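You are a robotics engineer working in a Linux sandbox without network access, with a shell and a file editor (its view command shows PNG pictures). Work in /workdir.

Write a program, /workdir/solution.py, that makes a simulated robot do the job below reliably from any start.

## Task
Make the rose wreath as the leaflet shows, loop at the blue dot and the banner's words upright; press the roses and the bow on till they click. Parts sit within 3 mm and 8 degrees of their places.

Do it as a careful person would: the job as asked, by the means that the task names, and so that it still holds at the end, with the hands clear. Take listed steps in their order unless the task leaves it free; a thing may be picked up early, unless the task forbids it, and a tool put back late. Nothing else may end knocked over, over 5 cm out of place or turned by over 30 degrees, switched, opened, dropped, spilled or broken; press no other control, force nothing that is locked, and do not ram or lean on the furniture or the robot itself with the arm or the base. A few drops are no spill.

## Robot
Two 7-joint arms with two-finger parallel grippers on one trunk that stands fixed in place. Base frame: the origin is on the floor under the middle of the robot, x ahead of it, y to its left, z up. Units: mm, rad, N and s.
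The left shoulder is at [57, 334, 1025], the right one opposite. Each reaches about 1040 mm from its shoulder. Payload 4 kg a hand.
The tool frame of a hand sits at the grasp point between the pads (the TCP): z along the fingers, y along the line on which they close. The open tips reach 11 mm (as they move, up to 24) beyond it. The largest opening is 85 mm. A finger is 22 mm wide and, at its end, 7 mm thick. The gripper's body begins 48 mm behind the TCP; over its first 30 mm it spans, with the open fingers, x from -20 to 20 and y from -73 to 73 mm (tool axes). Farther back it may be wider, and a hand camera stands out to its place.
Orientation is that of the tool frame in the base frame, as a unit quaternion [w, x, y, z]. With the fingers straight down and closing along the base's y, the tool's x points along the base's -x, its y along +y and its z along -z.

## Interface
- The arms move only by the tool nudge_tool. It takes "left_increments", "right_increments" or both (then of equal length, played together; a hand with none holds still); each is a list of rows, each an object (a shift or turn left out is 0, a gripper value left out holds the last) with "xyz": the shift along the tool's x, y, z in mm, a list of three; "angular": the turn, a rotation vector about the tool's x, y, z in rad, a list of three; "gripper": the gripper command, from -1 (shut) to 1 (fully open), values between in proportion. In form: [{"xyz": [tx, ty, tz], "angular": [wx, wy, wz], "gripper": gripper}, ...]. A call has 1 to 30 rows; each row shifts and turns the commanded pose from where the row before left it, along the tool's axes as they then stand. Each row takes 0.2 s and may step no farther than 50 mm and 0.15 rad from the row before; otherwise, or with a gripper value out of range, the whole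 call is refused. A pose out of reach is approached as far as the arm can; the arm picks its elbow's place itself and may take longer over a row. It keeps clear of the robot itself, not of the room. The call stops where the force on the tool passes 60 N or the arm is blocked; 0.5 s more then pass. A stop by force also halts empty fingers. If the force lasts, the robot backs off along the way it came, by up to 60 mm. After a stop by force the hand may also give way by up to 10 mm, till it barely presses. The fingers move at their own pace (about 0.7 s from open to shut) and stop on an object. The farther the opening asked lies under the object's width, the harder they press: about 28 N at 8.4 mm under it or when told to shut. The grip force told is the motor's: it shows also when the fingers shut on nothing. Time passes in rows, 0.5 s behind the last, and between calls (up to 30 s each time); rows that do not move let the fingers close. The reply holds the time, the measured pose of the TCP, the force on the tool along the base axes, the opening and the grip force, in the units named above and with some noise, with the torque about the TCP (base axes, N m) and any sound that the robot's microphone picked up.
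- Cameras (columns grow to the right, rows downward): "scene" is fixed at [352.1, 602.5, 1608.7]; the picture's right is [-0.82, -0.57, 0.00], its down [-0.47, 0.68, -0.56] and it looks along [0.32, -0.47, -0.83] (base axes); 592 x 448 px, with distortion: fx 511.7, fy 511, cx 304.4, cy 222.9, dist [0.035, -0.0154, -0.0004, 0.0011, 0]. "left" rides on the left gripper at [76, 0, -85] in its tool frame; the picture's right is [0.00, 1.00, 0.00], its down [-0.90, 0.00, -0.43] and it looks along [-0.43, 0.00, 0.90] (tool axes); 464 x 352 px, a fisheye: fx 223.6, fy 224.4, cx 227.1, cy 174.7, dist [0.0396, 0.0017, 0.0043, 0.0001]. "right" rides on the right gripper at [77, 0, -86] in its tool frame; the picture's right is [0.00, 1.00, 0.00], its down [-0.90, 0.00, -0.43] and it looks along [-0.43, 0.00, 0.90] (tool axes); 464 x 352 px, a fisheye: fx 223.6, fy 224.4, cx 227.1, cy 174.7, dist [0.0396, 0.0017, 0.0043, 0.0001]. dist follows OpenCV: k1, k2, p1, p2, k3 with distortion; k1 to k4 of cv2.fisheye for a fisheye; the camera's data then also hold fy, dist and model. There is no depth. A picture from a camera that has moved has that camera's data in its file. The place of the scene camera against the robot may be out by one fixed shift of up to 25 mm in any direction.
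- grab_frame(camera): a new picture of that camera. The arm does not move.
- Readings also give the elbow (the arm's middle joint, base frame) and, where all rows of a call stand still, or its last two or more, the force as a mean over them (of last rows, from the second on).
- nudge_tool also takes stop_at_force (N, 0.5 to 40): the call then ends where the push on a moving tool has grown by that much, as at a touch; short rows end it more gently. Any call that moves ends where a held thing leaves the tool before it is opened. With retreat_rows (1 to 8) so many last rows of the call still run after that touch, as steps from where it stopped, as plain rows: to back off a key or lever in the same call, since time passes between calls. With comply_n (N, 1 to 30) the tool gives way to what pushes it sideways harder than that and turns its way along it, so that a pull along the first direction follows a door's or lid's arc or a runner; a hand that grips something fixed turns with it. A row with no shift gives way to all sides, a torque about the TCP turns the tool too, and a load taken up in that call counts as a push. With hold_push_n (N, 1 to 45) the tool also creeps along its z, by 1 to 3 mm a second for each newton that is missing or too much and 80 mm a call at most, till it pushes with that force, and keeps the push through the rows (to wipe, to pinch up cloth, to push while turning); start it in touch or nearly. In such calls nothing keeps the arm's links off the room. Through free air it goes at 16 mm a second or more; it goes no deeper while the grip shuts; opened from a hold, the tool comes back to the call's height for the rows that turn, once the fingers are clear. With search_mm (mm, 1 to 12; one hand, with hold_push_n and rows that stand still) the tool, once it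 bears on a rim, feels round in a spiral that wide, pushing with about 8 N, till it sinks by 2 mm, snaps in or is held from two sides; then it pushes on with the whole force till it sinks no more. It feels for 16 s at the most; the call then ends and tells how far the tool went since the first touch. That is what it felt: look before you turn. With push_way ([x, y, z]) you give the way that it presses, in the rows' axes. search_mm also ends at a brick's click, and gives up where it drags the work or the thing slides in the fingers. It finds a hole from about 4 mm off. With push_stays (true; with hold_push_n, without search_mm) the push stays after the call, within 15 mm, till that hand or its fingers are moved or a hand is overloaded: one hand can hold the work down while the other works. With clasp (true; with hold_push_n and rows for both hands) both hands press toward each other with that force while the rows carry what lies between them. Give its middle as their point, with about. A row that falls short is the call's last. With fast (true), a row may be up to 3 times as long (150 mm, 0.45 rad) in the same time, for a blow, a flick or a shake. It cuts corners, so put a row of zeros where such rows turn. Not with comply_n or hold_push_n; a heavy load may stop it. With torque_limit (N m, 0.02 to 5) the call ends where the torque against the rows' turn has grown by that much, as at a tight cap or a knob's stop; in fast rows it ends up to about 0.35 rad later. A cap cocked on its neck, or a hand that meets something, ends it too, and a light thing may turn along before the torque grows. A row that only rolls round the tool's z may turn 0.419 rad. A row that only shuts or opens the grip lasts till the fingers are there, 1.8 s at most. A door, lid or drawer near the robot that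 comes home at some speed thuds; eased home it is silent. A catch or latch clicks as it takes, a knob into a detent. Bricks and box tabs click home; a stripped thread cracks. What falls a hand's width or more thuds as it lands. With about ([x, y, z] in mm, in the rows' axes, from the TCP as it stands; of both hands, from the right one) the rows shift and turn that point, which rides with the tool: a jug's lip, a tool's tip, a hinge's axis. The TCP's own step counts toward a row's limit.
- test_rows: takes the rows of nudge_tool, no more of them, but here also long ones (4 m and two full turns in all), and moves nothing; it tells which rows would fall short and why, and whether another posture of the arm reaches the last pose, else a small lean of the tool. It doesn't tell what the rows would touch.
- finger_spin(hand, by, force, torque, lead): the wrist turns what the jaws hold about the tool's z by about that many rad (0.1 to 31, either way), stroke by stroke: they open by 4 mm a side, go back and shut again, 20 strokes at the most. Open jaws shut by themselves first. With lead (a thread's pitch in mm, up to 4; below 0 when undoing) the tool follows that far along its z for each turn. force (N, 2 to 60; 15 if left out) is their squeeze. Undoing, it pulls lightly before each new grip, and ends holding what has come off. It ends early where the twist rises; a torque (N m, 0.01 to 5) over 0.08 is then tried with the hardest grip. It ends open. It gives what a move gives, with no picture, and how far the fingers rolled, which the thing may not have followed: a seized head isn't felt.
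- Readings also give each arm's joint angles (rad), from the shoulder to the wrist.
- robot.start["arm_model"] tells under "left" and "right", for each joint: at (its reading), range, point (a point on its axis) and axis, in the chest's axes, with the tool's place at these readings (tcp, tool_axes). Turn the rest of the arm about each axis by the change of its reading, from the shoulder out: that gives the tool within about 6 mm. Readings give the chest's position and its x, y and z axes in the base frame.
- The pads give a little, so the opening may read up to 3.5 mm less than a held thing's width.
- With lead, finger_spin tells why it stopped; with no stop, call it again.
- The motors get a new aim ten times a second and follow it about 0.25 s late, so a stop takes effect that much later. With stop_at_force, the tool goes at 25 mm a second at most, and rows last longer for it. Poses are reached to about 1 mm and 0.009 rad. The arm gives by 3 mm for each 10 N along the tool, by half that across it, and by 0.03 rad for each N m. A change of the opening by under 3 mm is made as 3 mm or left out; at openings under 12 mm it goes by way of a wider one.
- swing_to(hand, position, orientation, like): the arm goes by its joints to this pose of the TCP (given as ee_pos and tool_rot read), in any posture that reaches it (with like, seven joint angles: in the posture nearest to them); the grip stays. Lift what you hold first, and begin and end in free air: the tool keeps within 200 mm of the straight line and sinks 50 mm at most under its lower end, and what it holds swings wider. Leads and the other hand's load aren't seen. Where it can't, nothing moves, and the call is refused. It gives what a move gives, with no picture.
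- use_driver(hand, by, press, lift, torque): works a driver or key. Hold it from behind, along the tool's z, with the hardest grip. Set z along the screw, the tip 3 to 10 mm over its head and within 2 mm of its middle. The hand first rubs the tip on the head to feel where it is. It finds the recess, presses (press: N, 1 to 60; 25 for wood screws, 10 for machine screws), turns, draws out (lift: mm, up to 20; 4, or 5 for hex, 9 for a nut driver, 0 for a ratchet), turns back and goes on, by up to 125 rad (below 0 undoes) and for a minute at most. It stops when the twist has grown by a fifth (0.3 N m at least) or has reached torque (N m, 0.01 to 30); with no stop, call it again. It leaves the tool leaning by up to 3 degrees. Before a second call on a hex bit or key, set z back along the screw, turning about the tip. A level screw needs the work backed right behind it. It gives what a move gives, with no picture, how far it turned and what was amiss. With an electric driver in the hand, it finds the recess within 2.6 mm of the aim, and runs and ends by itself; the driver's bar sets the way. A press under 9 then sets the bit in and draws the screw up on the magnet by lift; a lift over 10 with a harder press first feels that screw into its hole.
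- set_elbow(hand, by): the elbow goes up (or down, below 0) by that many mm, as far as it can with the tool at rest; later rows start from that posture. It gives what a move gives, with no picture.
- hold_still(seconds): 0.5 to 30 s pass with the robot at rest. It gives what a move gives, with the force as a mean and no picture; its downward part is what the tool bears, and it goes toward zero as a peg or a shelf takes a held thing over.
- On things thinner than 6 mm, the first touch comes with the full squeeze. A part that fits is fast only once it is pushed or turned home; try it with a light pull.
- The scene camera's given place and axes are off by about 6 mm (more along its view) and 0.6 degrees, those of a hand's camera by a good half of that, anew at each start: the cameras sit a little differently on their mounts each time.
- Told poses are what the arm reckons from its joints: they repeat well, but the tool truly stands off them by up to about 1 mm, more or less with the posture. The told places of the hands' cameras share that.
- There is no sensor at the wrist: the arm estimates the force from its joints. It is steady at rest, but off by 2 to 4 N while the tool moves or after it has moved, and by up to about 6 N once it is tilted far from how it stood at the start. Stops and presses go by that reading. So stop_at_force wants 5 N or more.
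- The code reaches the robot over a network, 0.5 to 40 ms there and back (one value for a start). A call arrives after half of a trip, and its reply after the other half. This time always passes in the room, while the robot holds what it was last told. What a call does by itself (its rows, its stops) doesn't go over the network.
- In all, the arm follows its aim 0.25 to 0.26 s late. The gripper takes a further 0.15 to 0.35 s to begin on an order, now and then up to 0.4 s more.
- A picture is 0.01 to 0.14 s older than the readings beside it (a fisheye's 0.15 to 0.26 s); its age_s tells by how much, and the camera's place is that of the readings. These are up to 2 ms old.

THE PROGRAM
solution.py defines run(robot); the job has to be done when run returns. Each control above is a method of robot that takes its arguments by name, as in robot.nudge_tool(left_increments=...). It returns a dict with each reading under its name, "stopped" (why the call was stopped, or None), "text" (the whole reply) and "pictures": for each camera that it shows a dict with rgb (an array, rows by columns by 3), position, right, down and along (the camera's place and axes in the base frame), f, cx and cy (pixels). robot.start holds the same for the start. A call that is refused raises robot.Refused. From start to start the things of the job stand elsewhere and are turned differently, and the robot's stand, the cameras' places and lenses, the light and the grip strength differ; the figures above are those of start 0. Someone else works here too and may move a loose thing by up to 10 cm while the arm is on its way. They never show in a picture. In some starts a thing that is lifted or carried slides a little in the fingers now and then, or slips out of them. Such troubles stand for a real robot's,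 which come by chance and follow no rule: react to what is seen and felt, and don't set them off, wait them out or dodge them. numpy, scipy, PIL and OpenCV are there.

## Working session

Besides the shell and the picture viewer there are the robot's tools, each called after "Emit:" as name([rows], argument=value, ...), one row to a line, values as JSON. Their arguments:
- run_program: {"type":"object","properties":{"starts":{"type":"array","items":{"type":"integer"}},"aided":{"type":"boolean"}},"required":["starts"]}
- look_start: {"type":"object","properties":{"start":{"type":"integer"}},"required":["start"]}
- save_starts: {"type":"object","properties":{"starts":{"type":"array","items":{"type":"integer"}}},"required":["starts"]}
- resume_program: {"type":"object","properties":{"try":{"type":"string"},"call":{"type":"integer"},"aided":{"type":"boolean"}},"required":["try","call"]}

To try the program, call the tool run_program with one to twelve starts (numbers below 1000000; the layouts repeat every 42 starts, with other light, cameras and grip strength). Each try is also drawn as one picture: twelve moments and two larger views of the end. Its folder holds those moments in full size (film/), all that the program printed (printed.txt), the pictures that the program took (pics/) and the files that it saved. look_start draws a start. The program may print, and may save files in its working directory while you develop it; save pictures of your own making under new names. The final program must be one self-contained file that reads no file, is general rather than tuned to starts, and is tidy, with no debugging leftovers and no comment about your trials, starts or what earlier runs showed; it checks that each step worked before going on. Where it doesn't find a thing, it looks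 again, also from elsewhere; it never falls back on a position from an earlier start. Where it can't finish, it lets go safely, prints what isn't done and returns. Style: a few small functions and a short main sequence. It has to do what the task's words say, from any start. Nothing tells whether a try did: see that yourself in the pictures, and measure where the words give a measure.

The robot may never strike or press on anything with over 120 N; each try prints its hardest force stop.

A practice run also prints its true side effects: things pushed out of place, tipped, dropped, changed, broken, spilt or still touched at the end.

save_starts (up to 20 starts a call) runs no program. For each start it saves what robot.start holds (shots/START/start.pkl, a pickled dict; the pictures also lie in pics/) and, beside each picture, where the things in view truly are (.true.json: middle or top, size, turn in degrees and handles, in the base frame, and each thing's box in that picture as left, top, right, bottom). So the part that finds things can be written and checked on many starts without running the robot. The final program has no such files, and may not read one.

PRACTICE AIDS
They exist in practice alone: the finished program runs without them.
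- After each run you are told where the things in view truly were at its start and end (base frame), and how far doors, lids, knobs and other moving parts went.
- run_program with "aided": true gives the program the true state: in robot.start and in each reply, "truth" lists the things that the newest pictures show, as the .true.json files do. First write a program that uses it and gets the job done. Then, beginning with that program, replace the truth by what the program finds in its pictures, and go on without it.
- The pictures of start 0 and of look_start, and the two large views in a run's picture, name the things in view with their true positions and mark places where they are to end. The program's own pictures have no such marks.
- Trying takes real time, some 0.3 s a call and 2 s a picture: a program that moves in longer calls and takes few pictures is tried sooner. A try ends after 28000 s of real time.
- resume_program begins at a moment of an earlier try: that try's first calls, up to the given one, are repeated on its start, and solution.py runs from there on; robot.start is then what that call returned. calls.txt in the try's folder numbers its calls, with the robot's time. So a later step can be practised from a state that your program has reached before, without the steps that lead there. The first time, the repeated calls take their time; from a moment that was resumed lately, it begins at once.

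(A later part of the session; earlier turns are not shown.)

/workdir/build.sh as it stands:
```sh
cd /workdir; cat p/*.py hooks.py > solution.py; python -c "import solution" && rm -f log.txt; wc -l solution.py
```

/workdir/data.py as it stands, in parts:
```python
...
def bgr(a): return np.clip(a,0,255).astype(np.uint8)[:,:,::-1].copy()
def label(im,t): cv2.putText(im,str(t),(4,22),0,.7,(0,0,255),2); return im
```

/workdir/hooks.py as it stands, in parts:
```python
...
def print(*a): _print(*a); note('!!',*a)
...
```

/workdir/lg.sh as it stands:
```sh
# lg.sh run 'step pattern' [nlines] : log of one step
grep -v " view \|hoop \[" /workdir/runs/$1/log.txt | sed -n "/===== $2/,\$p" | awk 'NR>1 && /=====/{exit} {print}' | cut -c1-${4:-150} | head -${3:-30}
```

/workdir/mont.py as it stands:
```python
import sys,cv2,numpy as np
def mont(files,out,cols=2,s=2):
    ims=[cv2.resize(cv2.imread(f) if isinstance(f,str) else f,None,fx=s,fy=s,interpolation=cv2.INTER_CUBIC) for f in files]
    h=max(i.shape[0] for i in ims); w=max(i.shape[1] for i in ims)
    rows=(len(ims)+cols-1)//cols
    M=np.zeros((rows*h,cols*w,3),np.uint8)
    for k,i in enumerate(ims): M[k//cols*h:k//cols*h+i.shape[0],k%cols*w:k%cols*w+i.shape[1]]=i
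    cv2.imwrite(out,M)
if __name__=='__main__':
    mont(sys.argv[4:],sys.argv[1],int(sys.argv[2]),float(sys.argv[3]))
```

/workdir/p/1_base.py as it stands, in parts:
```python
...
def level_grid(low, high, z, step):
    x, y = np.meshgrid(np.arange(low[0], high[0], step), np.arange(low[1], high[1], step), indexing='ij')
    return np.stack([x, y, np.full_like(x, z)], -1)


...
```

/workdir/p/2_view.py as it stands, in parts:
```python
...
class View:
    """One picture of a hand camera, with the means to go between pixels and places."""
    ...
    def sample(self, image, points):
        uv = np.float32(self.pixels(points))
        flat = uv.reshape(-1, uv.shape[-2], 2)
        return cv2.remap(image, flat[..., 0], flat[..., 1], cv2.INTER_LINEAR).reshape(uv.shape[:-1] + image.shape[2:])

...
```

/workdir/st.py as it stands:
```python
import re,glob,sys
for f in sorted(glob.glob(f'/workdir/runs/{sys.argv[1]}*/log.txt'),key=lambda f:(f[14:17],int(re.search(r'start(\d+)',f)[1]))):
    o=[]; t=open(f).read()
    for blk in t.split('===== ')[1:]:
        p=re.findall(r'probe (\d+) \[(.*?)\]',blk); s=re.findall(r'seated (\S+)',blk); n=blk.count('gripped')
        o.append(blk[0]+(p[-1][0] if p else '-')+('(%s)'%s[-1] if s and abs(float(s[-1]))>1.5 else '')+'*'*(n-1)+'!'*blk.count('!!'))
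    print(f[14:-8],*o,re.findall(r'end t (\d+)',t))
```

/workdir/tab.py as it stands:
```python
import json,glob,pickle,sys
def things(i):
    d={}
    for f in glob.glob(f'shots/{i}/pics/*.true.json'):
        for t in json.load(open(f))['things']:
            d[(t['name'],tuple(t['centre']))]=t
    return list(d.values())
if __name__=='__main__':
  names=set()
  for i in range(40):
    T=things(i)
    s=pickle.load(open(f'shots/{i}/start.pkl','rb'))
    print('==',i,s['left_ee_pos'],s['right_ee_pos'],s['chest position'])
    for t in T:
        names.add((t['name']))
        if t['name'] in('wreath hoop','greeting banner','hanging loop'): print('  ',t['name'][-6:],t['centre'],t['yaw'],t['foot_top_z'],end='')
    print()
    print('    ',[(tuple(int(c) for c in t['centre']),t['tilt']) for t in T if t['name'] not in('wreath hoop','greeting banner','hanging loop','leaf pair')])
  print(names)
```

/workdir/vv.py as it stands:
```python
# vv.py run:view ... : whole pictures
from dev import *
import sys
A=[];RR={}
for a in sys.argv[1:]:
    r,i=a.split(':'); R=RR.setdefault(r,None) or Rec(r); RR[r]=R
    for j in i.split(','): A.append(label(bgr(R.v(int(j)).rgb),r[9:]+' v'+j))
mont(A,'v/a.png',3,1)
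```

View /workdir/v/a.png

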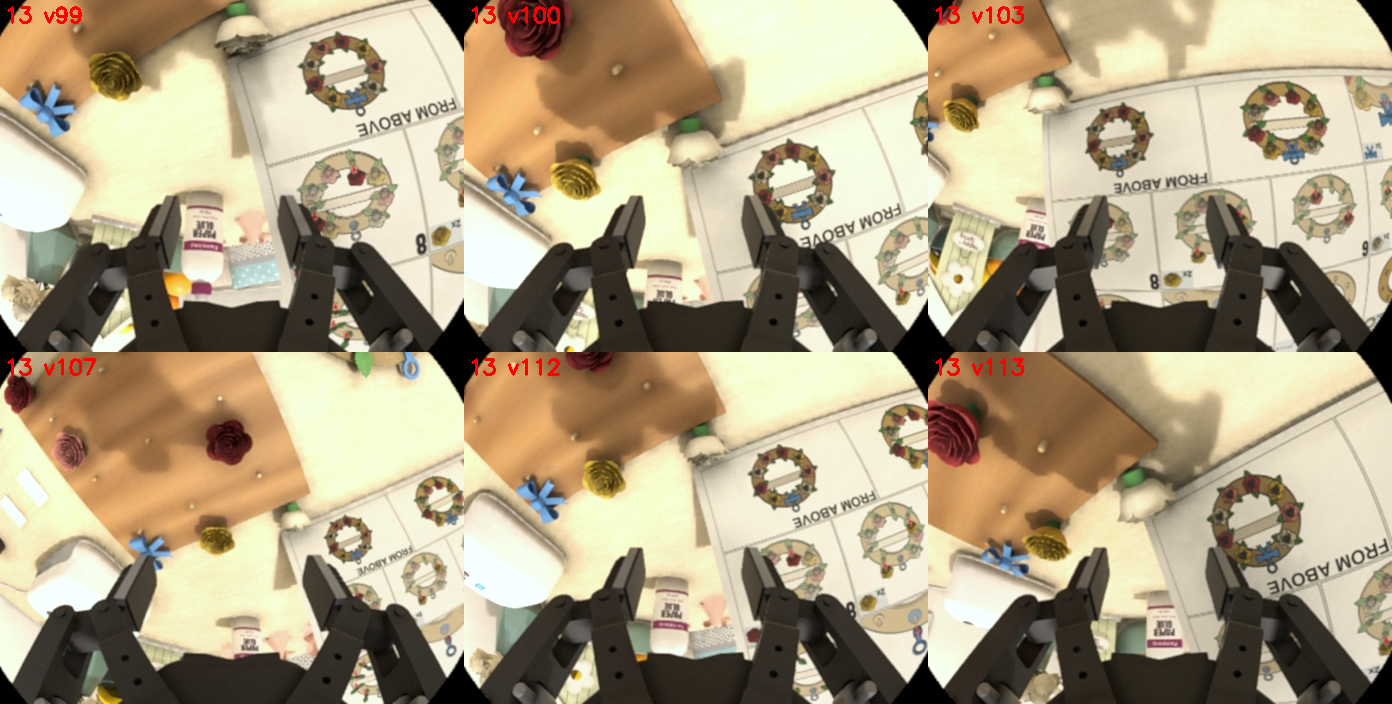

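```bash
cd /workdir; ls shots | wc -l; ls shots/13 shots/13/pics; python - <<'E'
import json,glob
for f in sorted(glob.glob('shots/13/pics/*.true.json')):
    d=json.load(open(f)); 
    print(f,type(d)); 
    L=d if isinstance(d,list) else d.get('things',d)
    for t in L:
        if 'rose' in str(t) or 'bow' in str(t): print('  ',str(t)[:230])
E
cat data.py | head -40
```

```text
47
shots/13:
pics
start.pkl

shots/13/pics:
000_left.json
000_left.png
000_left.true.json
000_right.json
000_right.png
000_right.true.json
000_scene.json
000_scene.png
000_scene.true.json
shots/13/pics/000_left.true.json <class 'dict'>
   {'name': 'wreath rose', 'centre': [705.0, -349.0, 774.0], 'size': [44.0, 44.0, 36.0], 'yaw': -16.0, 'tilt': 0, 'foot_top_z': [756.0, 791.0], 'box': [34, 220, 49, 236]}
   {'name': 'wreath rose', 'centre': [553.0, -210.0, 774.0], 'size': [44.0, 44.0, 36.0], 'yaw': -94.0, 'tilt': 0, 'foot_top_z': [756.0, 791.0], 'box': [50, 173, 67, 192]}
   {'name': 'wreath rose', 'centre': [788.0, -329.0, 774.0], 'size': [44.0, 44.0, 36.0], 'yaw': -69.0, 'tilt': 0, 'foot_top_z': [756.0, 791.0], 'box': [50, 243, 65, 258]}
   {'name': 'wreath rose', 'centre': [499.0, -434.0, 774.0], 'size': [44.0, 44.0, 36.0], 'yaw': 55.0, 'tilt': 0, 'foot_top_z': [756.0, 791.0], 'box': [-10, 153, 4, 171]}
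   {'name': 'wreath rose', 'centre': [598.0, -420.0, 774.0], 'size': [44.0, 44.0, 36.0], 'yaw': 129.0, 'tilt': 0, 'foot_top_z': [756.0, 791.0], 'box': [5, 187, 19, 203]}
shots/13/pics/000_right.true.json <class 'dict'>
   {'name': 'wreath rose', 'centre': [705.0, -349.0, 774.0], 'size': [44.0, 44.0, 36.0], 'yaw': -16.0, 'tilt': 0, 'foot_top_z': [756.0, 791.0], 'box': [154, 208, 171, 228]}
   {'name': 'wreath rose', 'centre': [553.0, -210.0, 774.0], 'size': [44.0, 44.0, 36.0], 'yaw': -94.0, 'tilt': 0, 'foot_top_z': [756.0, 791.0], 'box': [213, 135, 240, 161]}
   {'name': 'wreath rose', 'centre': [788.0, -329.0, 774.0], 'size': [44.0, 44.0, 36.0], 'yaw': -69.0, 'tilt': 0, 'foot_top_z': [756.0, 791.0], 'box': [163, 237, 183, 255]}
   {'name': 'wreath rose', 'centre': [499.0, -434.0, 774.0], 'size': [44.0, 44.0, 36.0], 'yaw': 55.0, 'tilt': 0, 'foot_top_z': [756.0, 791.0], 'box': [89, 107, 113, 135]}
   {'name': 'wreath rose', 'centre': [598.0, -420.0, 774.0], 'size': [44.0, 44.0, 36.0], 'yaw': 129.0, 'tilt': 0, 'foot_top_z': [756.0, 791.0], 'box': [106, 161, 128, 183]}
shots/13/pics/000_scene.true.json <class 'dict'>
   {'name': 'wreath rose', 'centre': [705.0, -349.0, 774.0], 'size': [44.0, 44.0, 36.0], 'yaw': -16.0, 'tilt': 0, 'foot_top_z': [756.0, 791.0]}
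   {'name': 'wreath rose', 'centre': [553.0, -210.0, 774.0], 'size': [44.0, 44.0, 36.0], 'yaw': -94.0, 'tilt': 0, 'foot_top_z': [756.0, 791.0], 'box': [350, 191, 364, 203]}
   {'name': 'wreath rose', 'centre': [788.0, -329.0, 774.0], 'size': [44.0, 44.0, 36.0], 'yaw': -69.0, 'tilt': 0, 'foot_top_z': [756.0, 791.0], 'box': [304, 153, 318, 165]}
   {'name': 'wreath rose', 'centre': [499.0, -434.0, 774.0], 'size': [44.0, 44.0, 36.0], 'yaw': 55.0, 'tilt': 0, 'foot_top_z': [756.0, 791.0], 'box': [394, 162, 408, 174]}
   {'name': 'wreath rose', 'centre': [598.0, -420.0, 774.0], 'size': [44.0, 44.0, 36.0], 'yaw': 129.0, 'tilt': 0, 'foot_top_z': [756.0, 791.0]}
import pickle,glob,re,numpy as np,cv2
from mont import mont
from tab import things
np.set_printoptions(suppress=True,precision=2,linewidth=200)
def surveys():
    for f in sorted(glob.glob('runs/01[45]_start*/pics.pkl')):
        yield int(re.search(r'start(\d+)',f)[1]),pickle.load(open(f,'rb'))
def bgr(a): return np.clip(a,0,255).astype(np.uint8)[:,:,::-1].copy()
def label(im,t): cv2.putText(im,str(t),(4,22),0,.7,(0,0,255),2); return im
```

```bash
cd /workdir; python - <<'E'
from dev import *
# right board crops from scene cam for all layouts
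import json
A=[]
for s in range(42):
    im=cv2.imread(f'shots/{s}/pics/000_right.png'); c=json.load(open(f'shots/{s}/pics/000_right.json'))
    A.append((s,im,c))
print(A[0][2].keys())
T=[]
for s,im,c in A:
    c=dict(c); c['rgb']=im[:,:,::-1]
    v=View(c,85)
    d=json.load(open(f'shots/{s}/pics/000_right.true.json'))
    th=d['things'] if 'things' in d else d
    hoop=[t for t in th if 'hoop' in t['name']][0]['centre']
    g=level_grid((hoop[0]-200,hoop[1]-520),(hoop[0]+280,hoop[1]-60),770,1.8)[::-1,::-1]
    T.append(label(bgr(v.sample(v.raw,g)),s))
mont(T[:24],'v/a.png',6,1); mont(T[24:],'v/b.png',6,1)
E
python vv.py 044_start13:1,10,91,92,93,94; cp v/a.png v/c.png
```

```text
dict_keys(['position', 'right', 'down', 'along', 'f', 'cx', 'cy', 'fy', 'dist', 'model', 'age_s'])
```

View /workdir/v/c.png

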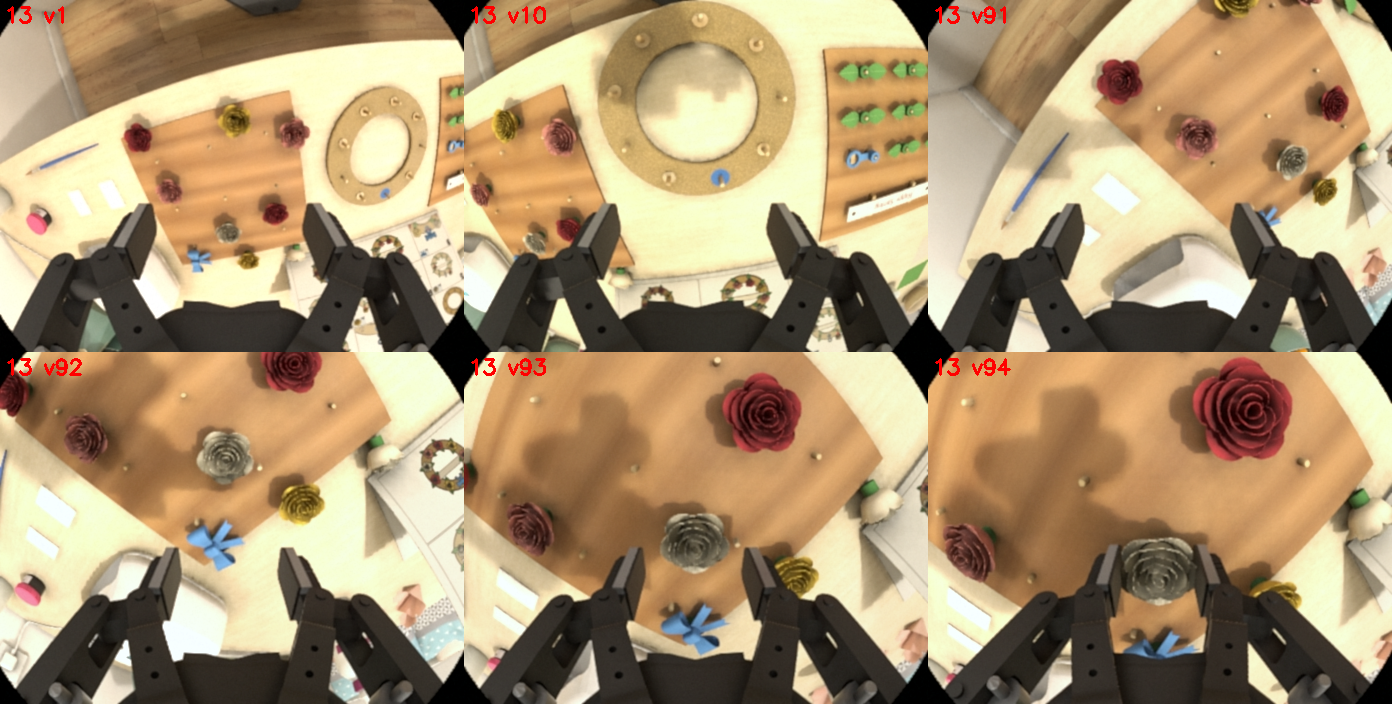

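```bash
cd /workdir; sed -i 's/^DROP=.*/DROP=0.0/' hooks.py; sh build.sh
```

```text
1400 solution.py
```

Emit:
run_program(starts=[20,21,22,23,26,28,33,35,38,41])

```text
start 20: the program ran to its end; ended at 935 s after 686 calls; force stops 0; side effects: none; picture: runs/045_start20/film.png
truly, at the start (base frame, mm): wreath hoop middle [634.0, 70.0, 765.0], turned -94.0 degrees; greeting banner middle [685.0, 355.0, 769.0], turned -90.0 degrees; hanging loop middle [591.0, 266.0, 769.0], turned 180.0 degrees; leaf pair middle [475.0, 447.0, 768.0], turned -90.0 degrees; leaf pair middle [475.0, 355.0, 768.0], turned -90.0 degrees; leaf pair middle [475.0, 263.0, 768.0], turned -90.0 degrees; leaf pair middle [533.0, 447.0, 768.0], turned -90.0 degrees; leaf pair middle [533.0, 355.0, 768.0], turned -90.0 degrees; leaf pair middle [533.0, 263.0, 768.0], turned -90.0 degrees; leaf pair middle [591.0, 447.0, 768.0], turned -90.0 degrees; leaf pair middle [591.0, 355.0, 768.0], turned -90.0 degrees; wreath rose middle [595.0, -211.0, 774.0], turned 103.0 degrees; wreath rose middle [499.0, -111.0, 774.0], turned -24.0 degrees; wreath rose middle [727.0, -225.0, 774.0], turned -147.0 degrees; wreath rose middle [437.0, -386.0, 768.0], turned -78.0 degrees; wreath rose middle [590.0, -340.0, 774.0], turned -37.0 degrees
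truly, at the end (base frame, mm): wreath hoop middle [610.0, 68.0, 765.0], turned -94.0 degrees; greeting banner middle [627.0, 68.0, 761.0], turned -94.0 degrees; hanging loop middle [722.0, 60.0, 765.0], turned -94.0 degrees; leaf pair middle [558.0, -8.0, 767.0], turned -104.0 degrees; leaf pair middle [620.0, -24.0, 767.0], turned -64.0 degrees; leaf pair middle [677.0, 4.0, 767.0], turned -24.0 degrees; leaf pair middle [686.0, 123.0, 767.0], turned -124.0 degrees; leaf pair middle [521.0, 43.0, 767.0], turned -144.0 degrees; leaf pair middle [571.0, 152.0, 767.0], turned -43.0 degrees; wreath rose middle [558.0, -8.0, 789.0], turned 131.0 degrees; wreath rose middle [521.0, 43.0, 789.0], turned -10.0 degrees; wreath rose middle [570.0, 152.0, 789.0], turned -110.0 degrees; wreath rose middle [620.0, -24.0, 789.0], turned -30.0 degrees; wreath rose middle [686.0, 123.0, 789.0], turned -20.0 degrees; wreath rose middle [526.0, 107.0, 789.0], turned -33.0 degrees; wreath rose middle [677.0, 3.0, 789.0], turned -38.0 degrees
Peg 0: the bow does not sit right.

start 21: the program ran to its end; ended at 797 s after 595 calls; force stops 0; side effects: none; picture: runs/045_start21/film.png
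truly, at the start (base frame, mm): wreath hoop middle [695.0, -32.0, 765.0], turned -92.0 degrees; greeting banner middle [786.0, 259.0, 769.0], turned -87.0 degrees; hanging loop middle [698.0, 165.0, 769.0], turned -177.0 degrees; leaf pair middle [571.0, 338.0, 768.0], turned -87.0 degrees; leaf pair middle [577.0, 246.0, 768.0], turned -87.0 degrees; leaf pair middle [582.0, 155.0, 768.0], turned -87.0 degrees; leaf pair middle [629.0, 342.0, 768.0], turned -87.0 degrees; leaf pair middle [634.0, 250.0, 768.0], turned -87.0 degrees; leaf pair middle [640.0, 158.0, 768.0], turned -87.0 degrees; leaf pair middle [687.0, 345.0, 768.0], turned -87.0 degrees; leaf pair middle [692.0, 253.0, 768.0], turned -87.0 degrees; wreath rose middle [721.0, -355.0, 774.0], turned -142.0 degrees; wreath rose middle [616.0, -223.0, 774.0], turned -103.0 degrees; wreath rose middle [800.0, -335.0, 774.0], turned -91.0 degrees; wreath rose middle [585.0, -416.0, 774.0], turned -89.0 degrees; wreath rose middle [697.0, -453.0, 774.0], turned -72.0 degrees
truly, at the end (base frame, mm): wreath hoop middle [621.0, -28.0, 765.0], turned -93.0 degrees; greeting banner middle [638.0, -28.0, 761.0], turned -93.0 degrees; hanging loop middle [733.0, -35.0, 765.0], turned -94.0 degrees; leaf pair middle [632.0, -120.0, 767.0], turned -63.0 degrees; leaf pair middle [689.0, -92.0, 767.0], turned -23.0 degrees; leaf pair middle [570.0, -106.0, 767.0], turned -103.0 degrees; leaf pair middle [642.0, 62.0, 767.0], turned -82.0 degrees; leaf pair middle [579.0, 55.0, 767.0], turned -43.0 degrees; leaf pair middle [536.0, 9.0, 767.0], turned 177.0 degrees; leaf pair middle [532.0, -55.0, 767.0], turned -143.0 degrees; leaf pair middle [695.0, 28.0, 767.0], turned -127.0 degrees; wreath rose middle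 [696.0, 28.0, 789.0], turned -99.0 degrees; wreath rose middle [642.0, 62.0, 789.0], turned -76.0 degrees; wreath rose middle [579.0, 55.0, 789.0], turned -67.0 degrees; wreath rose middle [536.0, 8.0, 789.0], turned -119.0 degrees; wreath rose middle [532.0, -55.0, 789.0], turned -34.0 degrees

start 22: the program ran to its end; ended at 755 s after 563 calls; force stops 0; side effects: none; picture: runs/045_start22/film.png
truly, at the start (base frame, mm): wreath hoop middle [541.0, 70.0, 765.0], turned -89.0 degrees; greeting banner middle [650.0, 357.0, 769.0], turned -89.0 degrees; hanging loop middle [558.0, 266.0, 769.0], turned -179.0 degrees; leaf pair middle [438.0, 445.0, 768.0], turned -89.0 degrees; leaf pair middle [440.0, 353.0, 768.0], turned -89.0 degrees; leaf pair middle [442.0, 261.0, 768.0], turned -89.0 degrees; leaf pair middle [496.0, 446.0, 768.0], turned -89.0 degrees; leaf pair middle [498.0, 354.0, 768.0], turned -89.0 degrees; leaf pair middle [500.0, 262.0, 768.0], turned -89.0 degrees; leaf pair middle [554.0, 447.0, 768.0], turned -89.0 degrees; leaf pair middle [556.0, 355.0, 768.0], turned -89.0 degrees; wreath rose middle [511.0, -251.0, 774.0], turned -140.0 degrees; wreath rose middle [479.0, -106.0, 774.0], turned -87.0 degrees; wreath rose middle [661.0, -225.0, 774.0], turned -34.0 degrees; wreath rose middle [400.0, -313.0, 774.0], turned -110.0 degrees; wreath rose middle [550.0, -372.0, 774.0], turned 39.0 degrees
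truly, at the end (base frame, mm): wreath hoop middle [539.0, 71.0, 765.0], turned -89.0 degrees; greeting banner middle [556.0, 71.0, 761.0], turned -89.0 degrees; hanging loop middle [650.0, 73.0, 765.0], turned -89.0 degrees; leaf pair middle [557.0, -20.0, 767.0], turned -58.0 degrees; leaf pair middle [495.0, -10.0, 767.0], turned -98.0 degrees; leaf pair middle [612.0, 13.0, 767.0], turned -18.0 degrees; leaf pair middle [450.0, 101.0, 767.0], turned -178.0 degrees; leaf pair middle [452.0, 38.0, 767.0], turned -138.0 degrees; leaf pair middle [491.0, 151.0, 767.0], turned -38.0 degrees; leaf pair middle [609.0, 133.0, 767.0], turned -118.0 degrees; leaf pair middle [553.0, 163.0, 767.0], turned -78.0 degrees; wreath rose middle [609.0, 132.0, 789.0], turned 129.0 degrees; wreath rose middle [553.0, 163.0, 789.0], turned -68.0 degrees; wreath rose middle [491.0, 150.0, 789.0], turned 6.0 degrees; wreath rose middle [451.0, 101.0, 789.0], turned -156.0 degrees; wreath rose middle [453.0, 37.0, 789.0], turned 81.0 degrees

start 23: the program ran to its end; ended at 777 s after 582 calls; force stops 0; side effects: none; picture: runs/045_start23/film.png
truly, at the start (base frame, mm): wreath hoop middle [581.0, -32.0, 765.0], turned -88.0 degrees; greeting banner middle [685.0, 255.0, 769.0], turned -90.0 degrees; hanging loop middle [591.0, 166.0, 769.0], turned 180.0 degrees; leaf pair middle [475.0, 347.0, 768.0], turned -90.0 degrees; leaf pair middle [475.0, 255.0, 768.0], turned -90.0 degrees; leaf pair middle [475.0, 163.0, 768.0], turned -90.0 degrees; leaf pair middle [533.0, 347.0, 768.0], turned -90.0 degrees; leaf pair middle [533.0, 255.0, 768.0], turned -90.0 degrees; leaf pair middle [533.0, 163.0, 768.0], turned -90.0 degrees; leaf pair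 middle [591.0, 347.0, 768.0], turned -90.0 degrees; leaf pair middle [591.0, 255.0, 768.0], turned -90.0 degrees; wreath rose middle [591.0, -361.0, 774.0], turned -143.0 degrees; wreath rose middle [477.0, -285.0, 774.0], turned -166.0 degrees; wreath rose middle [693.0, -351.0, 774.0], turned -94.0 degrees; wreath rose middle [514.0, -449.0, 774.0], turned -70.0 degrees; wreath rose middle [592.0, -434.0, 774.0], turned -94.0 degrees
truly, at the end (base frame, mm): wreath hoop middle [582.0, -32.0, 765.0], turned -88.0 degrees; greeting banner middle [598.0, -30.0, 761.0], turned -88.0 degrees; hanging loop middle [693.0, -27.0, 765.0], turned -87.0 degrees; leaf pair middle [532.0, 48.0, 767.0], turned -37.0 degrees; leaf pair middle [594.0, 61.0, 767.0], turned -77.0 degrees; leaf pair middle [495.0, -67.0, 767.0], turned -138.0 degrees; leaf pair middle [655.0, -89.0, 767.0], turned -17.0 degrees; leaf pair middle [538.0, -113.0, 767.0], turned -97.0 degrees; leaf pair middle [601.0, -123.0, 767.0], turned -57.0 degrees; leaf pair middle [493.0, -3.0, 767.0], turned -177.0 degrees; leaf pair middle [651.0, 30.0, 767.0], turned -118.0 degrees; wreath rose middle [651.0, 31.0, 789.0], turned -108.0 degrees; wreath rose middle [594.0, 61.0, 789.0], turned -143.0 degrees; wreath rose middle [655.0, -89.0, 789.0], turned -65.0 degrees; wreath rose middle [601.0, -123.0, 789.0], turned -23.0 degrees; wreath rose middle [495.0, -67.0, 789.0], turned -54.0 degrees

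start 26: the program ran to its end; ended at 499 s after 337 calls; force stops 0; side effects: wreath leaves is still touched; picture: runs/045_start26/film.png
truly, at the start (base frame, mm): wreath hoop middle [591.0, 10.0, 765.0], turned -95.0 degrees; greeting banner middle [677.0, 298.0, 769.0], turned -91.0 degrees; hanging loop middle [582.0, 210.0, 769.0], turned 179.0 degrees; leaf pair middle [469.0, 393.0, 768.0], turned -91.0 degrees; leaf pair middle [467.0, 301.0, 768.0], turned -91.0 degrees; leaf pair middle [466.0, 209.0, 768.0], turned -91.0 degrees; leaf pair middle [527.0, 392.0, 768.0], turned -91.0 degrees; leaf pair middle [525.0, 300.0, 768.0], turned -91.0 degrees; leaf pair middle [524.0, 208.0, 768.0], turned -91.0 degrees; leaf pair middle [585.0, 391.0, 768.0], turned -91.0 degrees; leaf pair middle [583.0, 299.0, 768.0], turned -91.0 degrees; wreath rose middle [585.0, -306.0, 774.0], turned -124.0 degrees; wreath rose middle [518.0, -224.0, 774.0], turned 147.0 degrees; wreath rose middle [701.0, -281.0, 774.0], turned 93.0 degrees; wreath rose middle [457.0, -361.0, 774.0], turned 179.0 degrees; wreath rose middle [594.0, -416.0, 774.0], turned 4.0 degrees
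truly, at the end (base frame, mm): wreath hoop middle [591.0, 13.0, 765.0], turned -94.0 degrees; greeting banner middle [607.0, 12.0, 761.0], turned -94.0 degrees; hanging loop middle [704.0, 5.0, 765.0], turned -94.0 degrees; leaf pair middle [469.0, 393.0, 768.0], turned -91.0 degrees; leaf pair middle [467.0, 301.0, 768.0], turned -91.0 degrees; leaf pair middle [466.0, 209.0, 768.0], turned -91.0 degrees; leaf pair middle [667.0, 68.0, 767.0], turned -124.0 degrees; leaf pair middle [525.0, 300.0, 768.0], turned -91.0 degrees; leaf pair middle [438.0, 464.0, 979.0], turned -142.0 degrees; leaf pair middle [585.0, 391.0, 768.0], turned -91.0 degrees; leaf pair middle [615.0, 103.0, 767.0], turned -84.0 degrees; wreath rose middle [585.0, -306.0, 774.0], turned -124.0 degrees; wreath rose middle [518.0, -224.0, 774.0], turned 147.0 degrees; wreath rose middle [701.0, -281.0, 774.0], turned 93.0 degrees; wreath rose middle [457.0, -361.0, 774.0], turned 179.0 degrees; wreath rose middle [594.0, -416.0, 774.0], turned 4.0 degrees
Peg 3: the left arm was stopped: stopped in row 6 (left hand): the held thing left the tool; the commanded pose is now the measured one.
Peg 3: the left arm was stopped: stopped in row 2 (left hand): the held thing left the tool; the commanded pose is now the measured one.
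Peg 3: the left arm was stopped: stopped in row 3 (left hand): the held thing left the tool; the commanded pose is now the measured one.
Peg 3: the left arm was stopped: stopped in row 4 (left hand): the held thing left the tool; the commanded pose is now the measured one.
Peg 3: the left arm was stopped: stopped in row 4 (left hand): the held thing left the tool; the commanded pose is now the measured one.
Peg 3: the left arm was stopped: stopped in row 3 (left hand): the held thing left the tool; the commanded pose is now the measured one.
Peg 3: the left arm was stopped: stopped in row 3 (left hand): the held thing left the tool; the commanded pose is now the measured one.
Peg 3: the leaf pair is not in the fingers.
Stopped: the leaf pair for peg 3 could not be put on.
Not done: leaf pair on peg 3, leaf pair on peg 4, leaf pair on peg 5, leaf pair on peg 6, leaf pair on peg 7, leaf pair on peg 8, white rose on peg 1, white rose on peg 6, pink rose on peg 2, pink rose on peg 5, yellow rose on peg 3, yellow rose on peg 8, red rose on peg 4, red rose on peg 7, bow on peg 0

start 28: the program ran to its end; ended at 816 s after 583 calls; force stops 0; side effects: none; picture: runs/045_start28/film.png
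truly, at the start (base frame, mm): wreath hoop middle [691.0, 7.0, 765.0], turned -96.0 degrees; greeting banner middle [735.0, 310.0, 769.0], turned -88.0 degrees; hanging loop middle [645.0, 217.0, 769.0], turned -178.0 degrees; leaf pair middle [521.0, 393.0, 768.0], turned -88.0 degrees; leaf pair middle [525.0, 301.0, 768.0], turned -88.0 degrees; leaf pair middle [529.0, 209.0, 768.0], turned -88.0 degrees; leaf pair middle [579.0, 396.0, 768.0], turned -88.0 degrees; leaf pair middle [583.0, 304.0, 768.0], turned -88.0 degrees; leaf pair middle [587.0, 212.0, 768.0], turned -88.0 degrees; leaf pair middle [637.0, 398.0, 768.0], turned -88.0 degrees; leaf pair middle [641.0, 306.0, 768.0], turned -88.0 degrees; wreath rose middle [614.0, -328.0, 774.0], turned 134.0 degrees; wreath rose middle [577.0, -203.0, 774.0], turned -120.0 degrees; wreath rose middle [781.0, -319.0, 774.0], turned 92.0 degrees; wreath rose middle [575.0, -402.0, 774.0], turned -75.0 degrees; wreath rose middle [714.0, -375.0, 774.0], turned 26.0 degrees
truly, at the end (base frame, mm): wreath hoop middle [622.0, 10.0, 765.0], turned -95.0 degrees; greeting banner middle [638.0, 9.0, 761.0], turned -95.0 degrees; hanging loop middle [733.0, -1.0, 765.0], turned -99.0 degrees; leaf pair middle [583.0, 95.0, 767.0], turned -44.0 degrees; leaf pair middle [532.0, -14.0, 767.0], turned -145.0 degrees; leaf pair middle [688.0, -56.0, 767.0], turned -25.0 degrees; leaf pair middle [568.0, -66.0, 767.0], turned -103.0 degrees; leaf pair middle [646.0, 100.0, 767.0], turned -84.0 degrees; leaf pair middle [630.0, -82.0, 767.0], turned -64.0 degrees; leaf pair middle [699.0, 63.0, 767.0], turned -125.0 degrees; leaf pair middle [538.0, 49.0, 767.0], turned -5.0 degrees; wreath rose middle [698.0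, 63.0, 789.0], turned 35.0 degrees; wreath rose middle [646.0, 100.0, 789.0], turned 102.0 degrees; wreath rose middle [583.0, 94.0, 789.0], turned 119.0 degrees; wreath rose middle [630.0, -83.0, 789.0], turned -14.0 degrees; wreath rose middle [532.0, -14.0, 789.0], turned 66.0 degrees

start 33: the program ran to its end; ended at 1130 s after 765 calls; force stops 0; side effects: none; picture: runs/045_start33/film.png
truly, at the start (base frame, mm): wreath hoop middle [637.0, -49.0, 765.0], turned -93.0 degrees; greeting banner middle [687.0, 248.0, 769.0], turned -92.0 degrees; hanging loop middle [590.0, 162.0, 769.0], turned 178.0 degrees; leaf pair middle [481.0, 347.0, 768.0], turned -92.0 degrees; leaf pair middle [477.0, 255.0, 768.0], turned -92.0 degrees; leaf pair middle [474.0, 163.0, 768.0], turned -92.0 degrees; leaf pair middle [539.0, 345.0, 768.0], turned -92.0 degrees; leaf pair middle [535.0, 253.0, 768.0], turned -92.0 degrees; leaf pair middle [532.0, 161.0, 768.0], turned -92.0 degrees; leaf pair middle [597.0, 343.0, 768.0], turned -92.0 degrees; leaf pair middle [593.0, 251.0, 768.0], turned -92.0 degrees; wreath rose middle [541.0, -394.0, 774.0], turned -85.0 degrees; wreath rose middle [428.0, -221.0, 765.0], turned 113.0 degrees; wreath rose middle [709.0, -332.0, 774.0], turned -61.0 degrees; wreath rose middle [474.0, -435.0, 774.0], turned 165.0 degrees; wreath rose middle [574.0, -483.0, 774.0], turned 34.0 degrees
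truly, at the end (base frame, mm): wreath hoop middle [622.0, -46.0, 765.0], turned -93.0 degrees; greeting banner middle [637.0, -47.0, 761.0], turned -93.0 degrees; hanging loop middle [733.0, -52.0, 765.0], turned -93.0 degrees; leaf pair middle [536.0, -9.0, 767.0], turned 177.0 degrees; leaf pair middle [533.0, -72.0, 767.0], turned -143.0 degrees; leaf pair middle [690.0, -110.0, 767.0], turned -23.0 degrees; leaf pair middle [633.0, -138.0, 767.0], turned -63.0 degrees; leaf pair middle [571.0, -123.0, 767.0], turned -103.0 degrees; leaf pair middle [580.0, 37.0, 767.0], turned -42.0 degrees; leaf pair middle [697.0, 10.0, 767.0], turned -123.0 degrees; leaf pair middle [643.0, 45.0, 767.0], turned -83.0 degrees; wreath rose middle [571.0, -124.0, 789.0], turned -53.0 degrees; wreath rose middle [533.0, -73.0, 789.0], turned 91.0 degrees; wreath rose middle [580.0, 37.0, 789.0], turned -7.0 degrees; wreath rose middle [536.0, -9.0, 789.0], turned 129.0 degrees; wreath rose middle [696.0, 10.0, 789.0], turned 168.0 degrees
Peg 5: the fingers met something beside the pink rose.
Peg 5: the fingers met something beside the pink rose.
Peg 5: the fingers met something beside the pink rose.
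Peg 5: the fingers met something beside the pink rose.
Peg 8: the right arm was stopped: stopped in row 6 (right hand): the held thing left the tool; the commanded pose is now the measured one.

start 35: the program ran to its end; ended at 811 s after 603 calls; force stops 0; side effects: none; picture: runs/045_start35/film.png
truly, at the start (base frame, mm): wreath hoop middle [534.0, -14.0, 765.0], turned -91.0 degrees; greeting banner middle [637.0, 308.0, 769.0], turned -87.0 degrees; hanging loop middle [547.0, 214.0, 769.0], turned -177.0 degrees; leaf pair middle [423.0, 390.0, 768.0], turned -87.0 degrees; leaf pair middle [427.0, 298.0, 768.0], turned -87.0 degrees; leaf pair middle [432.0, 206.0, 768.0], turned -87.0 degrees; leaf pair middle [481.0, 393.0, 768.0], turned -87.0 degrees; leaf pair middle [485.0, 301.0, 768.0], turned -87.0 degrees; leaf pair middle [489.0, 209.0, 768.0], turned -87.0 degrees; leaf pair middle [539.0, 395.0, 768.0], turned -87.0 degrees; leaf pair middle [543.0, 303.0, 768.0], turned -87.0 degrees; wreath rose middle [543.0, -289.0, 774.0], turned 158.0 degrees; wreath rose middle [399.0, -191.0, 774.0], turned 120.0 degrees; wreath rose middle [621.0, -285.0, 774.0], turned 143.0 degrees; wreath rose middle [425.0, -431.0, 774.0], turned 91.0 degrees; wreath rose middle [535.0, -369.0, 774.0], turned -35.0 degrees
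truly, at the end (base frame, mm): wreath hoop middle [538.0, -14.0, 765.0], turned -91.0 degrees; greeting banner middle [555.0, -14.0, 761.0], turned -91.0 degrees; hanging loop middle [650.0, -16.0, 765.0], turned -91.0 degrees; leaf pair middle [553.0, -106.0, 767.0], turned -61.0 degrees; leaf pair middle [451.0, 19.0, 767.0], turned 179.0 degrees; leaf pair middle [608.0, -76.0, 767.0], turned -21.0 degrees; leaf pair middle [556.0, 77.0, 767.0], turned -81.0 degrees; leaf pair middle [493.0, 67.0, 767.0], turned -41.0 degrees; leaf pair middle [490.0, -93.0, 767.0], turned -101.0 degrees; leaf pair middle [611.0, 44.0, 767.0], turned -121.0 degrees; leaf pair middle [450.0, -44.0, 767.0], turned -140.0 degrees; wreath rose middle [610.0, 44.0, 789.0], turned -171.0 degrees; wreath rose middle [450.0, -44.0, 789.0], turned 125.0 degrees; wreath rose middle [493.0, 67.0, 789.0], turned -180.0 degrees; wreath rose middle [552.0, -106.0, 789.0], turned 144.0 degrees; wreath rose middle [556.0, 77.0, 789.0], turned 11.0 degrees

start 38: the program ran to its end; ended at 861 s after 620 calls; force stops 0; side effects: none; picture: runs/045_start38/film.png
truly, at the start (base frame, mm): wreath hoop middle [707.0, 73.0, 765.0], turned -87.0 degrees; greeting banner middle [782.0, 353.0, 769.0], turned -90.0 degrees; hanging loop middle [687.0, 265.0, 769.0], turned 180.0 degrees; leaf pair middle [572.0, 447.0, 768.0], turned -90.0 degrees; leaf pair middle [572.0, 355.0, 768.0], turned -90.0 degrees; leaf pair middle [571.0, 263.0, 768.0], turned -90.0 degrees; leaf pair middle [630.0, 446.0, 768.0], turned -90.0 degrees; leaf pair middle [630.0, 354.0, 768.0], turned -90.0 degrees; leaf pair middle [629.0, 262.0, 768.0], turned -90.0 degrees; leaf pair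 middle [688.0, 446.0, 768.0], turned -90.0 degrees; leaf pair middle [688.0, 354.0, 768.0], turned -90.0 degrees; wreath rose middle [753.0, -259.0, 774.0], turned -5.0 degrees; wreath rose middle [575.0, -118.0, 774.0], turned 139.0 degrees; wreath rose middle [840.0, -242.0, 774.0], turned 41.0 degrees; wreath rose middle [590.0, -363.0, 774.0], turned 21.0 degrees; wreath rose middle [713.0, -334.0, 774.0], turned -75.0 degrees
truly, at the end (base frame, mm): wreath hoop middle [604.0, 74.0, 765.0], turned -87.0 degrees; greeting banner middle [620.0, 76.0, 761.0], turned -87.0 degrees; hanging loop middle [716.0, 80.0, 765.0], turned -87.0 degrees; leaf pair middle [615.0, 166.0, 767.0], turned -77.0 degrees; leaf pair middle [518.0, 38.0, 767.0], turned -137.0 degrees; leaf pair middle [678.0, 18.0, 767.0], turned -17.0 degrees; leaf pair middle [561.0, -9.0, 767.0], turned 83.0 degrees; leaf pair middle [553.0, 152.0, 767.0], turned -37.0 degrees; leaf pair middle [672.0, 137.0, 767.0], turned -117.0 degrees; leaf pair middle [516.0, 102.0, 767.0], turned 3.0 degrees; leaf pair middle [624.0, -16.0, 767.0], turned -57.0 degrees; wreath rose middle [672.0, 137.0, 789.0], turned -40.0 degrees; wreath rose middle [518.0, 38.0, 789.0], turned 167.0 degrees; wreath rose middle [678.0, 18.0, 789.0], turned 58.0 degrees; wreath rose middle [625.0, -17.0, 789.0], turned 82.0 degrees; wreath rose middle [616.0, 166.0, 789.0], turned -174.0 degrees

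start 41: the program ran to its end; ended at 1169 s after 829 calls; force stops 0; side effects: none; picture: runs/045_start41/film.png
truly, at the start (base frame, mm): wreath hoop middle [670.0, -138.0, 765.0], turned -94.0 degrees; greeting banner middle [736.0, 161.0, 769.0], turned -87.0 degrees; hanging loop middle [646.0, 67.0, 769.0], turned -177.0 degrees; leaf pair middle [521.0, 242.0, 768.0], turned -87.0 degrees; leaf pair middle [526.0, 150.0, 768.0], turned -87.0 degrees; leaf pair middle [531.0, 58.0, 768.0], turned -87.0 degrees; leaf pair middle [579.0, 245.0, 768.0], turned -87.0 degrees; leaf pair middle [584.0, 153.0, 768.0], turned -87.0 degrees; leaf pair middle [589.0, 61.0, 768.0], turned -87.0 degrees; leaf pair middle [637.0, 248.0, 768.0], turned -87.0 degrees; leaf pair middle [642.0, 156.0, 768.0], turned -87.0 degrees; wreath rose middle [646.0, -461.0, 774.0], turned -6.0 degrees; wreath rose middle [572.0, -313.0, 774.0], turned -4.0 degrees; wreath rose middle [793.0, -459.0, 774.0], turned -81.0 degrees; wreath rose middle [555.0, -601.0, 765.0], turned 5.0 degrees; wreath rose middle [628.0, -541.0, 774.0], turned 30.0 degrees
truly, at the end (base frame, mm): wreath hoop middle [551.0, -170.0, 765.0], turned -94.0 degrees; greeting banner middle [568.0, -172.0, 761.0], turned -94.0 degrees; hanging loop middle [662.0, -178.0, 765.0], turned -95.0 degrees; leaf pair middle [510.0, -87.0, 767.0], turned -43.0 degrees; leaf pair middle [499.0, -247.0, 767.0], turned -104.0 degrees; leaf pair middle [626.0, -116.0, 767.0], turned -124.0 degrees; leaf pair middle [561.0, -262.0, 767.0], turned -63.0 degrees; leaf pair middle [573.0, -79.0, 767.0], turned -83.0 degrees; leaf pair middle [465.0, -133.0, 767.0], turned 176.0 degrees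; leaf pair middle [618.0, -234.0, 767.0], turned -24.0 degrees; leaf pair middle [462.0, -196.0, 767.0], turned -144.0 degrees; wreath rose middle [626.0, -115.0, 789.0], turned 27.0 degrees; wreath rose middle [573.0, -80.0, 789.0], turned 21.0 degrees; wreath rose middle [618.0, -235.0, 789.0], turned -61.0 degrees; wreath rose middle [561.0, -263.0, 789.0], turned 102.0 degrees; wreath rose middle [461.0, -196.0, 789.0], turned 63.0 degrees
Peg 0: the banner does not sit right.
```

```bash
cd /workdir; python st.py 045; sh lg.sh 045_start26 'leaf pair 3' 50 170; sed -n '/===== leaf pair 3/,$p' runs/045_start26/log.txt | grep " view " | head -14 | cut -c1-70
```

```text
045_start20 b0 l0 l0 l0 l0 l0 l0 l0 l0 l0 w0 w0 p2 p0 y0 y0 r0 r0 b0**! ['934']
045_start21 b0 l0 l0 l0 l4 l1 l0 l0 l0 l0 w0 w0 p0 p0 y0 y1 r0 r0 b0 ['796']
045_start22 b0 l0 l0 l0 l0 l0 l0 l0 l0 l0 w0 w0 p2 p0 y0 y0 r0 r0 b0 ['754']
045_start23 b0 l0 l0 l0 l0 l0 l0 l0 l0 l0 w0 w4 p0 p0 y0 y1 r0 r0 b5 ['776']
045_start26 b3 l0 l4 l0 l-*******!!!!!!!!!! ['498']
045_start28 b0 l0 l0 l0 l0 l0 l0 l0 l0 l0 w0 w0 p0 p0 y0 y0 r0 r0 b0* ['816']
045_start33 b3 l0 l0 l0 l0 l0 l0 l0 l0 l0 w0 w0 p0 p0**!!!! y0 y-! r0 r0 b4 ['1129']
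045_start35 b0 l0 l3 l0 l0 l0 l0 l0 l0 l0 w0 w0 p0 p0 y0 y0 r0 r0 b0 ['811']
045_start38 b0* l0 l0 l0 l0 l0 l0 l0 l0 l0 w0 w0 p0 p2 y0 y0 r0 r0 b0* ['861']
045_start41 b3**! l2 l0 l3 l0 l0 l0 l4 l4 l0 w0 w0 p0 p0 y0 y0 r0 r0* b4 ['1169']
c166 ===== leaf pair 3 t 224.90
c169 first <523.9 208.2 763.7|88.9 1.0 0.1> 0.06
c169 plan leaf pair <523.9 208.2 763.7|88.9 1.0 0.1> 0.06 True 0.01 [88.9 0.0 0.0]
c171 plan leaf pair <523.7 208.4 763.7|88.9 0.0 0.0> 0.07 True 0.00 [88.9 0.0 0.0]
c174 gripped 16.10 29.90
c176    event stopped in row 6 (left hand): the held thing left the tool; the commanded pose is now the measured one None 
c176 !! Peg 3: the left arm was stopped: stopped in row 6 (left hand): the held thing left the tool; the commanded pose is now the measured one.
c182 check <1.3 -0.2 -0.0|0.3 0.0 -0.1> 0.94
c185 first <516.3 186.7 759.2|123.8 1.6 0.3> 0.06
c192 tries (0.06, 0) (0.06, 2) (0.061, 0) (0.061, 1) (0.073, 179) (0.074, 179) (0.075, 179) (0.077, 178)
c192 plan leaf pair <516.2 188.1 754.8|-55.8 -0.2 0.8> 0.06 True 10.95 [123.8 14.1 5.9]
c194 plan leaf pair <516.1 188.1 756.0|-56.0 -0.0 -0.0> 0.07 True 10.25 [123.6 14.1 5.9]
c197 gripped 16.10 30.10
c199    event stopped in row 2 (left hand): the held thing left the tool; the commanded pose is now the measured one None 
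c199 !! Peg 3: the left arm was stopped: stopped in row 2 (left hand): the held thing left the tool; the commanded pose is now the measured one.
c205 check <1.3 -0.2 -0.0|0.1 -0.0 -0.1> 0.94
c208 first <518.1 187.1 755.6|129.2 3.6 -0.4> 0.07
c215 tries (0.066, 178) (0.066, 179) (0.067, 176) (0.067, 178) (0.067, 179) (0.068, 176) (0.068, 178) (0.083, 0)
c215 plan leaf pair <518.3 187.8 763.4|129.6 -0.1 -179.2> 0.07 False 30.08 [129.6 -0.5 0.7]
c217 plan leaf pair <518.1 187.8 763.5|129.5 0.2 179.7> 0.06 False 29.18 [129.5 0.0 -0.3]
c220 gripped 0.00 20.30
c221    event stopped in row 3 (left hand): the held thing left the tool; the commanded pose is now the measured one None 
c221 !! Peg 3: the left arm was stopped: stopped in row 3 (left hand): the held thing left the tool; the commanded pose is now the measured one.
c227 check <0.8 -0.4 -0.0|-1.0 -0.1 0.1> 0.94
c230 first <519.3 187.9 758.4|128.4 5.5 1.3> 0.08
c237 tries (0.06, 179) (0.061, 176) (0.061, 179) (0.062, 177) (0.063, 175) (0.063, 177) (0.086, 1) (0.086, 2)
c237 plan leaf pair <518.2 190.1 763.1|128.6 0.3 179.7> 0.06 False 29.77 [128.6 -0.0 -0.4]
c239 plan leaf pair <518.2 190.1 763.2|128.6 0.6 179.5> 0.06 False 29.10 [128.6 -0.2 -0.8]
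c242 gripped 0.00 19.90
c243    event stopped in row 4 (left hand): the held thing left the tool; the commanded pose is now the measured one None 
c243 !! Peg 3: the left arm was stopped: stopped in row 4 (left hand): the held thing left the tool; the commanded pose is now the measured one.
c249 check <1.9 -0.0 -0.0|-0.4 0.1 -0.1> 0.94
c252 first <519.0 189.8 757.7|130.8 5.3 1.4> 0.08
c259 tries (0.061, 178) (0.062, 178) (0.062, 179) (0.063, 177) (0.064, 176) (0.064, 177) (0.09, 1) (0.09, 2)
c259 plan leaf pair <518.2 191.9 763.5|131.0 0.4 -178.7> 0.06 False 29.98 [131.0 -1.1 0.7]
c261 plan leaf pair <518.0 191.7 763.7|131.0 1.0 179.3> 0.06 False 29.03 [131.0 -0.3 -1.1]
c265 gripped 0.00 19.70
c266    event stopped in row 4 (left hand): the held thing left the tool; the commanded pose is now the measured one None 
c266 !! Peg 3: the left arm was stopped: stopped in row 4 (left hand): the held thing left the tool; the commanded pose is now the measured one.
c272 check <0.8 -0.1 -0.0|-1.0 0.1 -0.1> 0.94
c275 first <519.8 191.5 758.7|130.1 6.2 0.8> 0.08
c282 tries (0.061, 179) (0.062, 179) (0.063, 178) (0.065, 176) (0.094, 0) (0.095, 1) (0.095, 2) (0.095, 3)
c282 plan leaf pair <518.4 193.4 763.6|-49.7 -0.5 -179.9> 0.06 False 29.67 [130.3 -0.3 -0.4]
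c284 plan leaf pair <518.3 193.5 763.8|-49.7 -1.0 -179.7> 0.06 False 28.95 [130.3 -0.6 -0.9]
c287 gripped 0.00 19.80
c288    event stopped in row 3 (left hand): the held thing left the tool; the commanded pose is now the measured one None 
c288 !! Peg 3: the left arm was stopped: stopped in row 3 (left hand): the held thing left the tool; the commanded pose is now the measured one.
c294 check <1.7 -0.1 -0.0|0.3 0.2 0.0> 0.94
c297 first <518.8 194.2 756.3|130.1 4.3 -0.2> 0.08
c304 tries (0.065, 177) (0.066, 178) (0.068, 179) (0.069, 177) (0.096, 0) (0.096, 3) (0.097, 1) (0.097, 5)
c169    view 42 left [518.6 254.6 865.4] [96.4 0.2 -0.2]
c171    view 43 left [523.8 208.1 820.8] [89.3 0.1 -0.1]
c180    view 44 left [577.8 37.5 960.9] [121.1 -0.2 0.0]
c182    view 45 left [527.6 137.8 857.9] [121.1 -0.2 0.0]
c185    view 46 left [485.8 205.6 851.9] [121.1 0.2 0.0]
c187    view 47 left [500.8 177.2 840.6] [211.0 0.1 -0.0]
c189    view 48 left [515.9 182.0 842.4] [256.0 -9.5 2.2]
c192    view 49 left [533.0 196.4 840.5] [31.2 -0.0 0.0]
c194    view 50 left [522.6 174.5 815.7] [123.9 14.1 5.7]
c203    view 51 left [577.8 36.0 960.6] [123.4 0.0 -0.1]
c205    view 52 left [525.8 137.1 858.3] [123.4 0.0 -0.1]
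c208    view 53 left [492.7 219.8 851.7] [123.4 0.0 -0.1]
c210    view 54 left [502.8 176.9 837.2] [213.4 0.2 0.1]
c212    view 55 left [517.1 182.7 838.9] [258.4 -9.7 2.0]
```

```bash
cd /workdir; python vv.py 045_start26:46,50,53,54,55,57; sed -n '/===== leaf pair 3/,$p' runs/045_start26/log.txt | tail -12 | cut -c1-150; cat vf.py
```

```text
c323    view 89 left [502.6 182.0 838.1] [220.5 0.0 0.1]
c325    view 90 left [510.6 176.7 837.8] [250.4 0.3 0.0]
c328    view 91 left [531.5 206.9 838.5] [40.4 0.1 -0.0]
c328 tries (0.063, 178) (0.063, 179) (0.064, 177) (0.064, 178) (0.065, 176) (0.093, 0) (0.094, 0) (0.095, 1)
c328 plan leaf pair <515.8 195.5 763.5|139.3 0.1 -179.5> 0.06 False 29.92 [139.3 -0.4 0.2]
c330    view 92 left [532.9 181.5 813.4] [139.1 -0.1 0.3]
c330 plan leaf pair <515.6 195.4 763.4|139.3 0.8 179.5> 0.06 False 29.06 [139.3 -0.1 -0.9]
c333 gripped 10.80 30.40
c334 !! Peg 3: the leaf pair is not in the fingers.
c335 !! Stopped: the leaf pair for peg 3 could not be put on.
c335 !! Not done: leaf pair on peg 3, leaf pair on peg 4, leaf pair on peg 5, leaf pair on peg 6, leaf pair on peg 7, leaf pair on peg 8, white rose o
c337 end t 498.60
# vf.py run call0 call1 : show the last fit made at each call in range
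from dev import *
import sys
R=Rec(sys.argv[1]); a,b=int(sys.argv[2]),int(sys.argv[3]); last={}
for f in R.fits:
    if a<=f[6]<=b and (f[0] not in('<listcomp>','identify') or f[6] not in last or f[5][1]<last[f[6]][5][1]): last[f[6]]=f
A=[]
for c,f in last.items():
    v=R.v(f[2][-1]); im,m=show(Patch(v,KINDS[f[1]],f[5][0]),f[5][0]); A+=[label(im,'c%d v%d %.2f'%(c,v.n,f[5][1])),m]
tile(A,'v/a.png',8)
```

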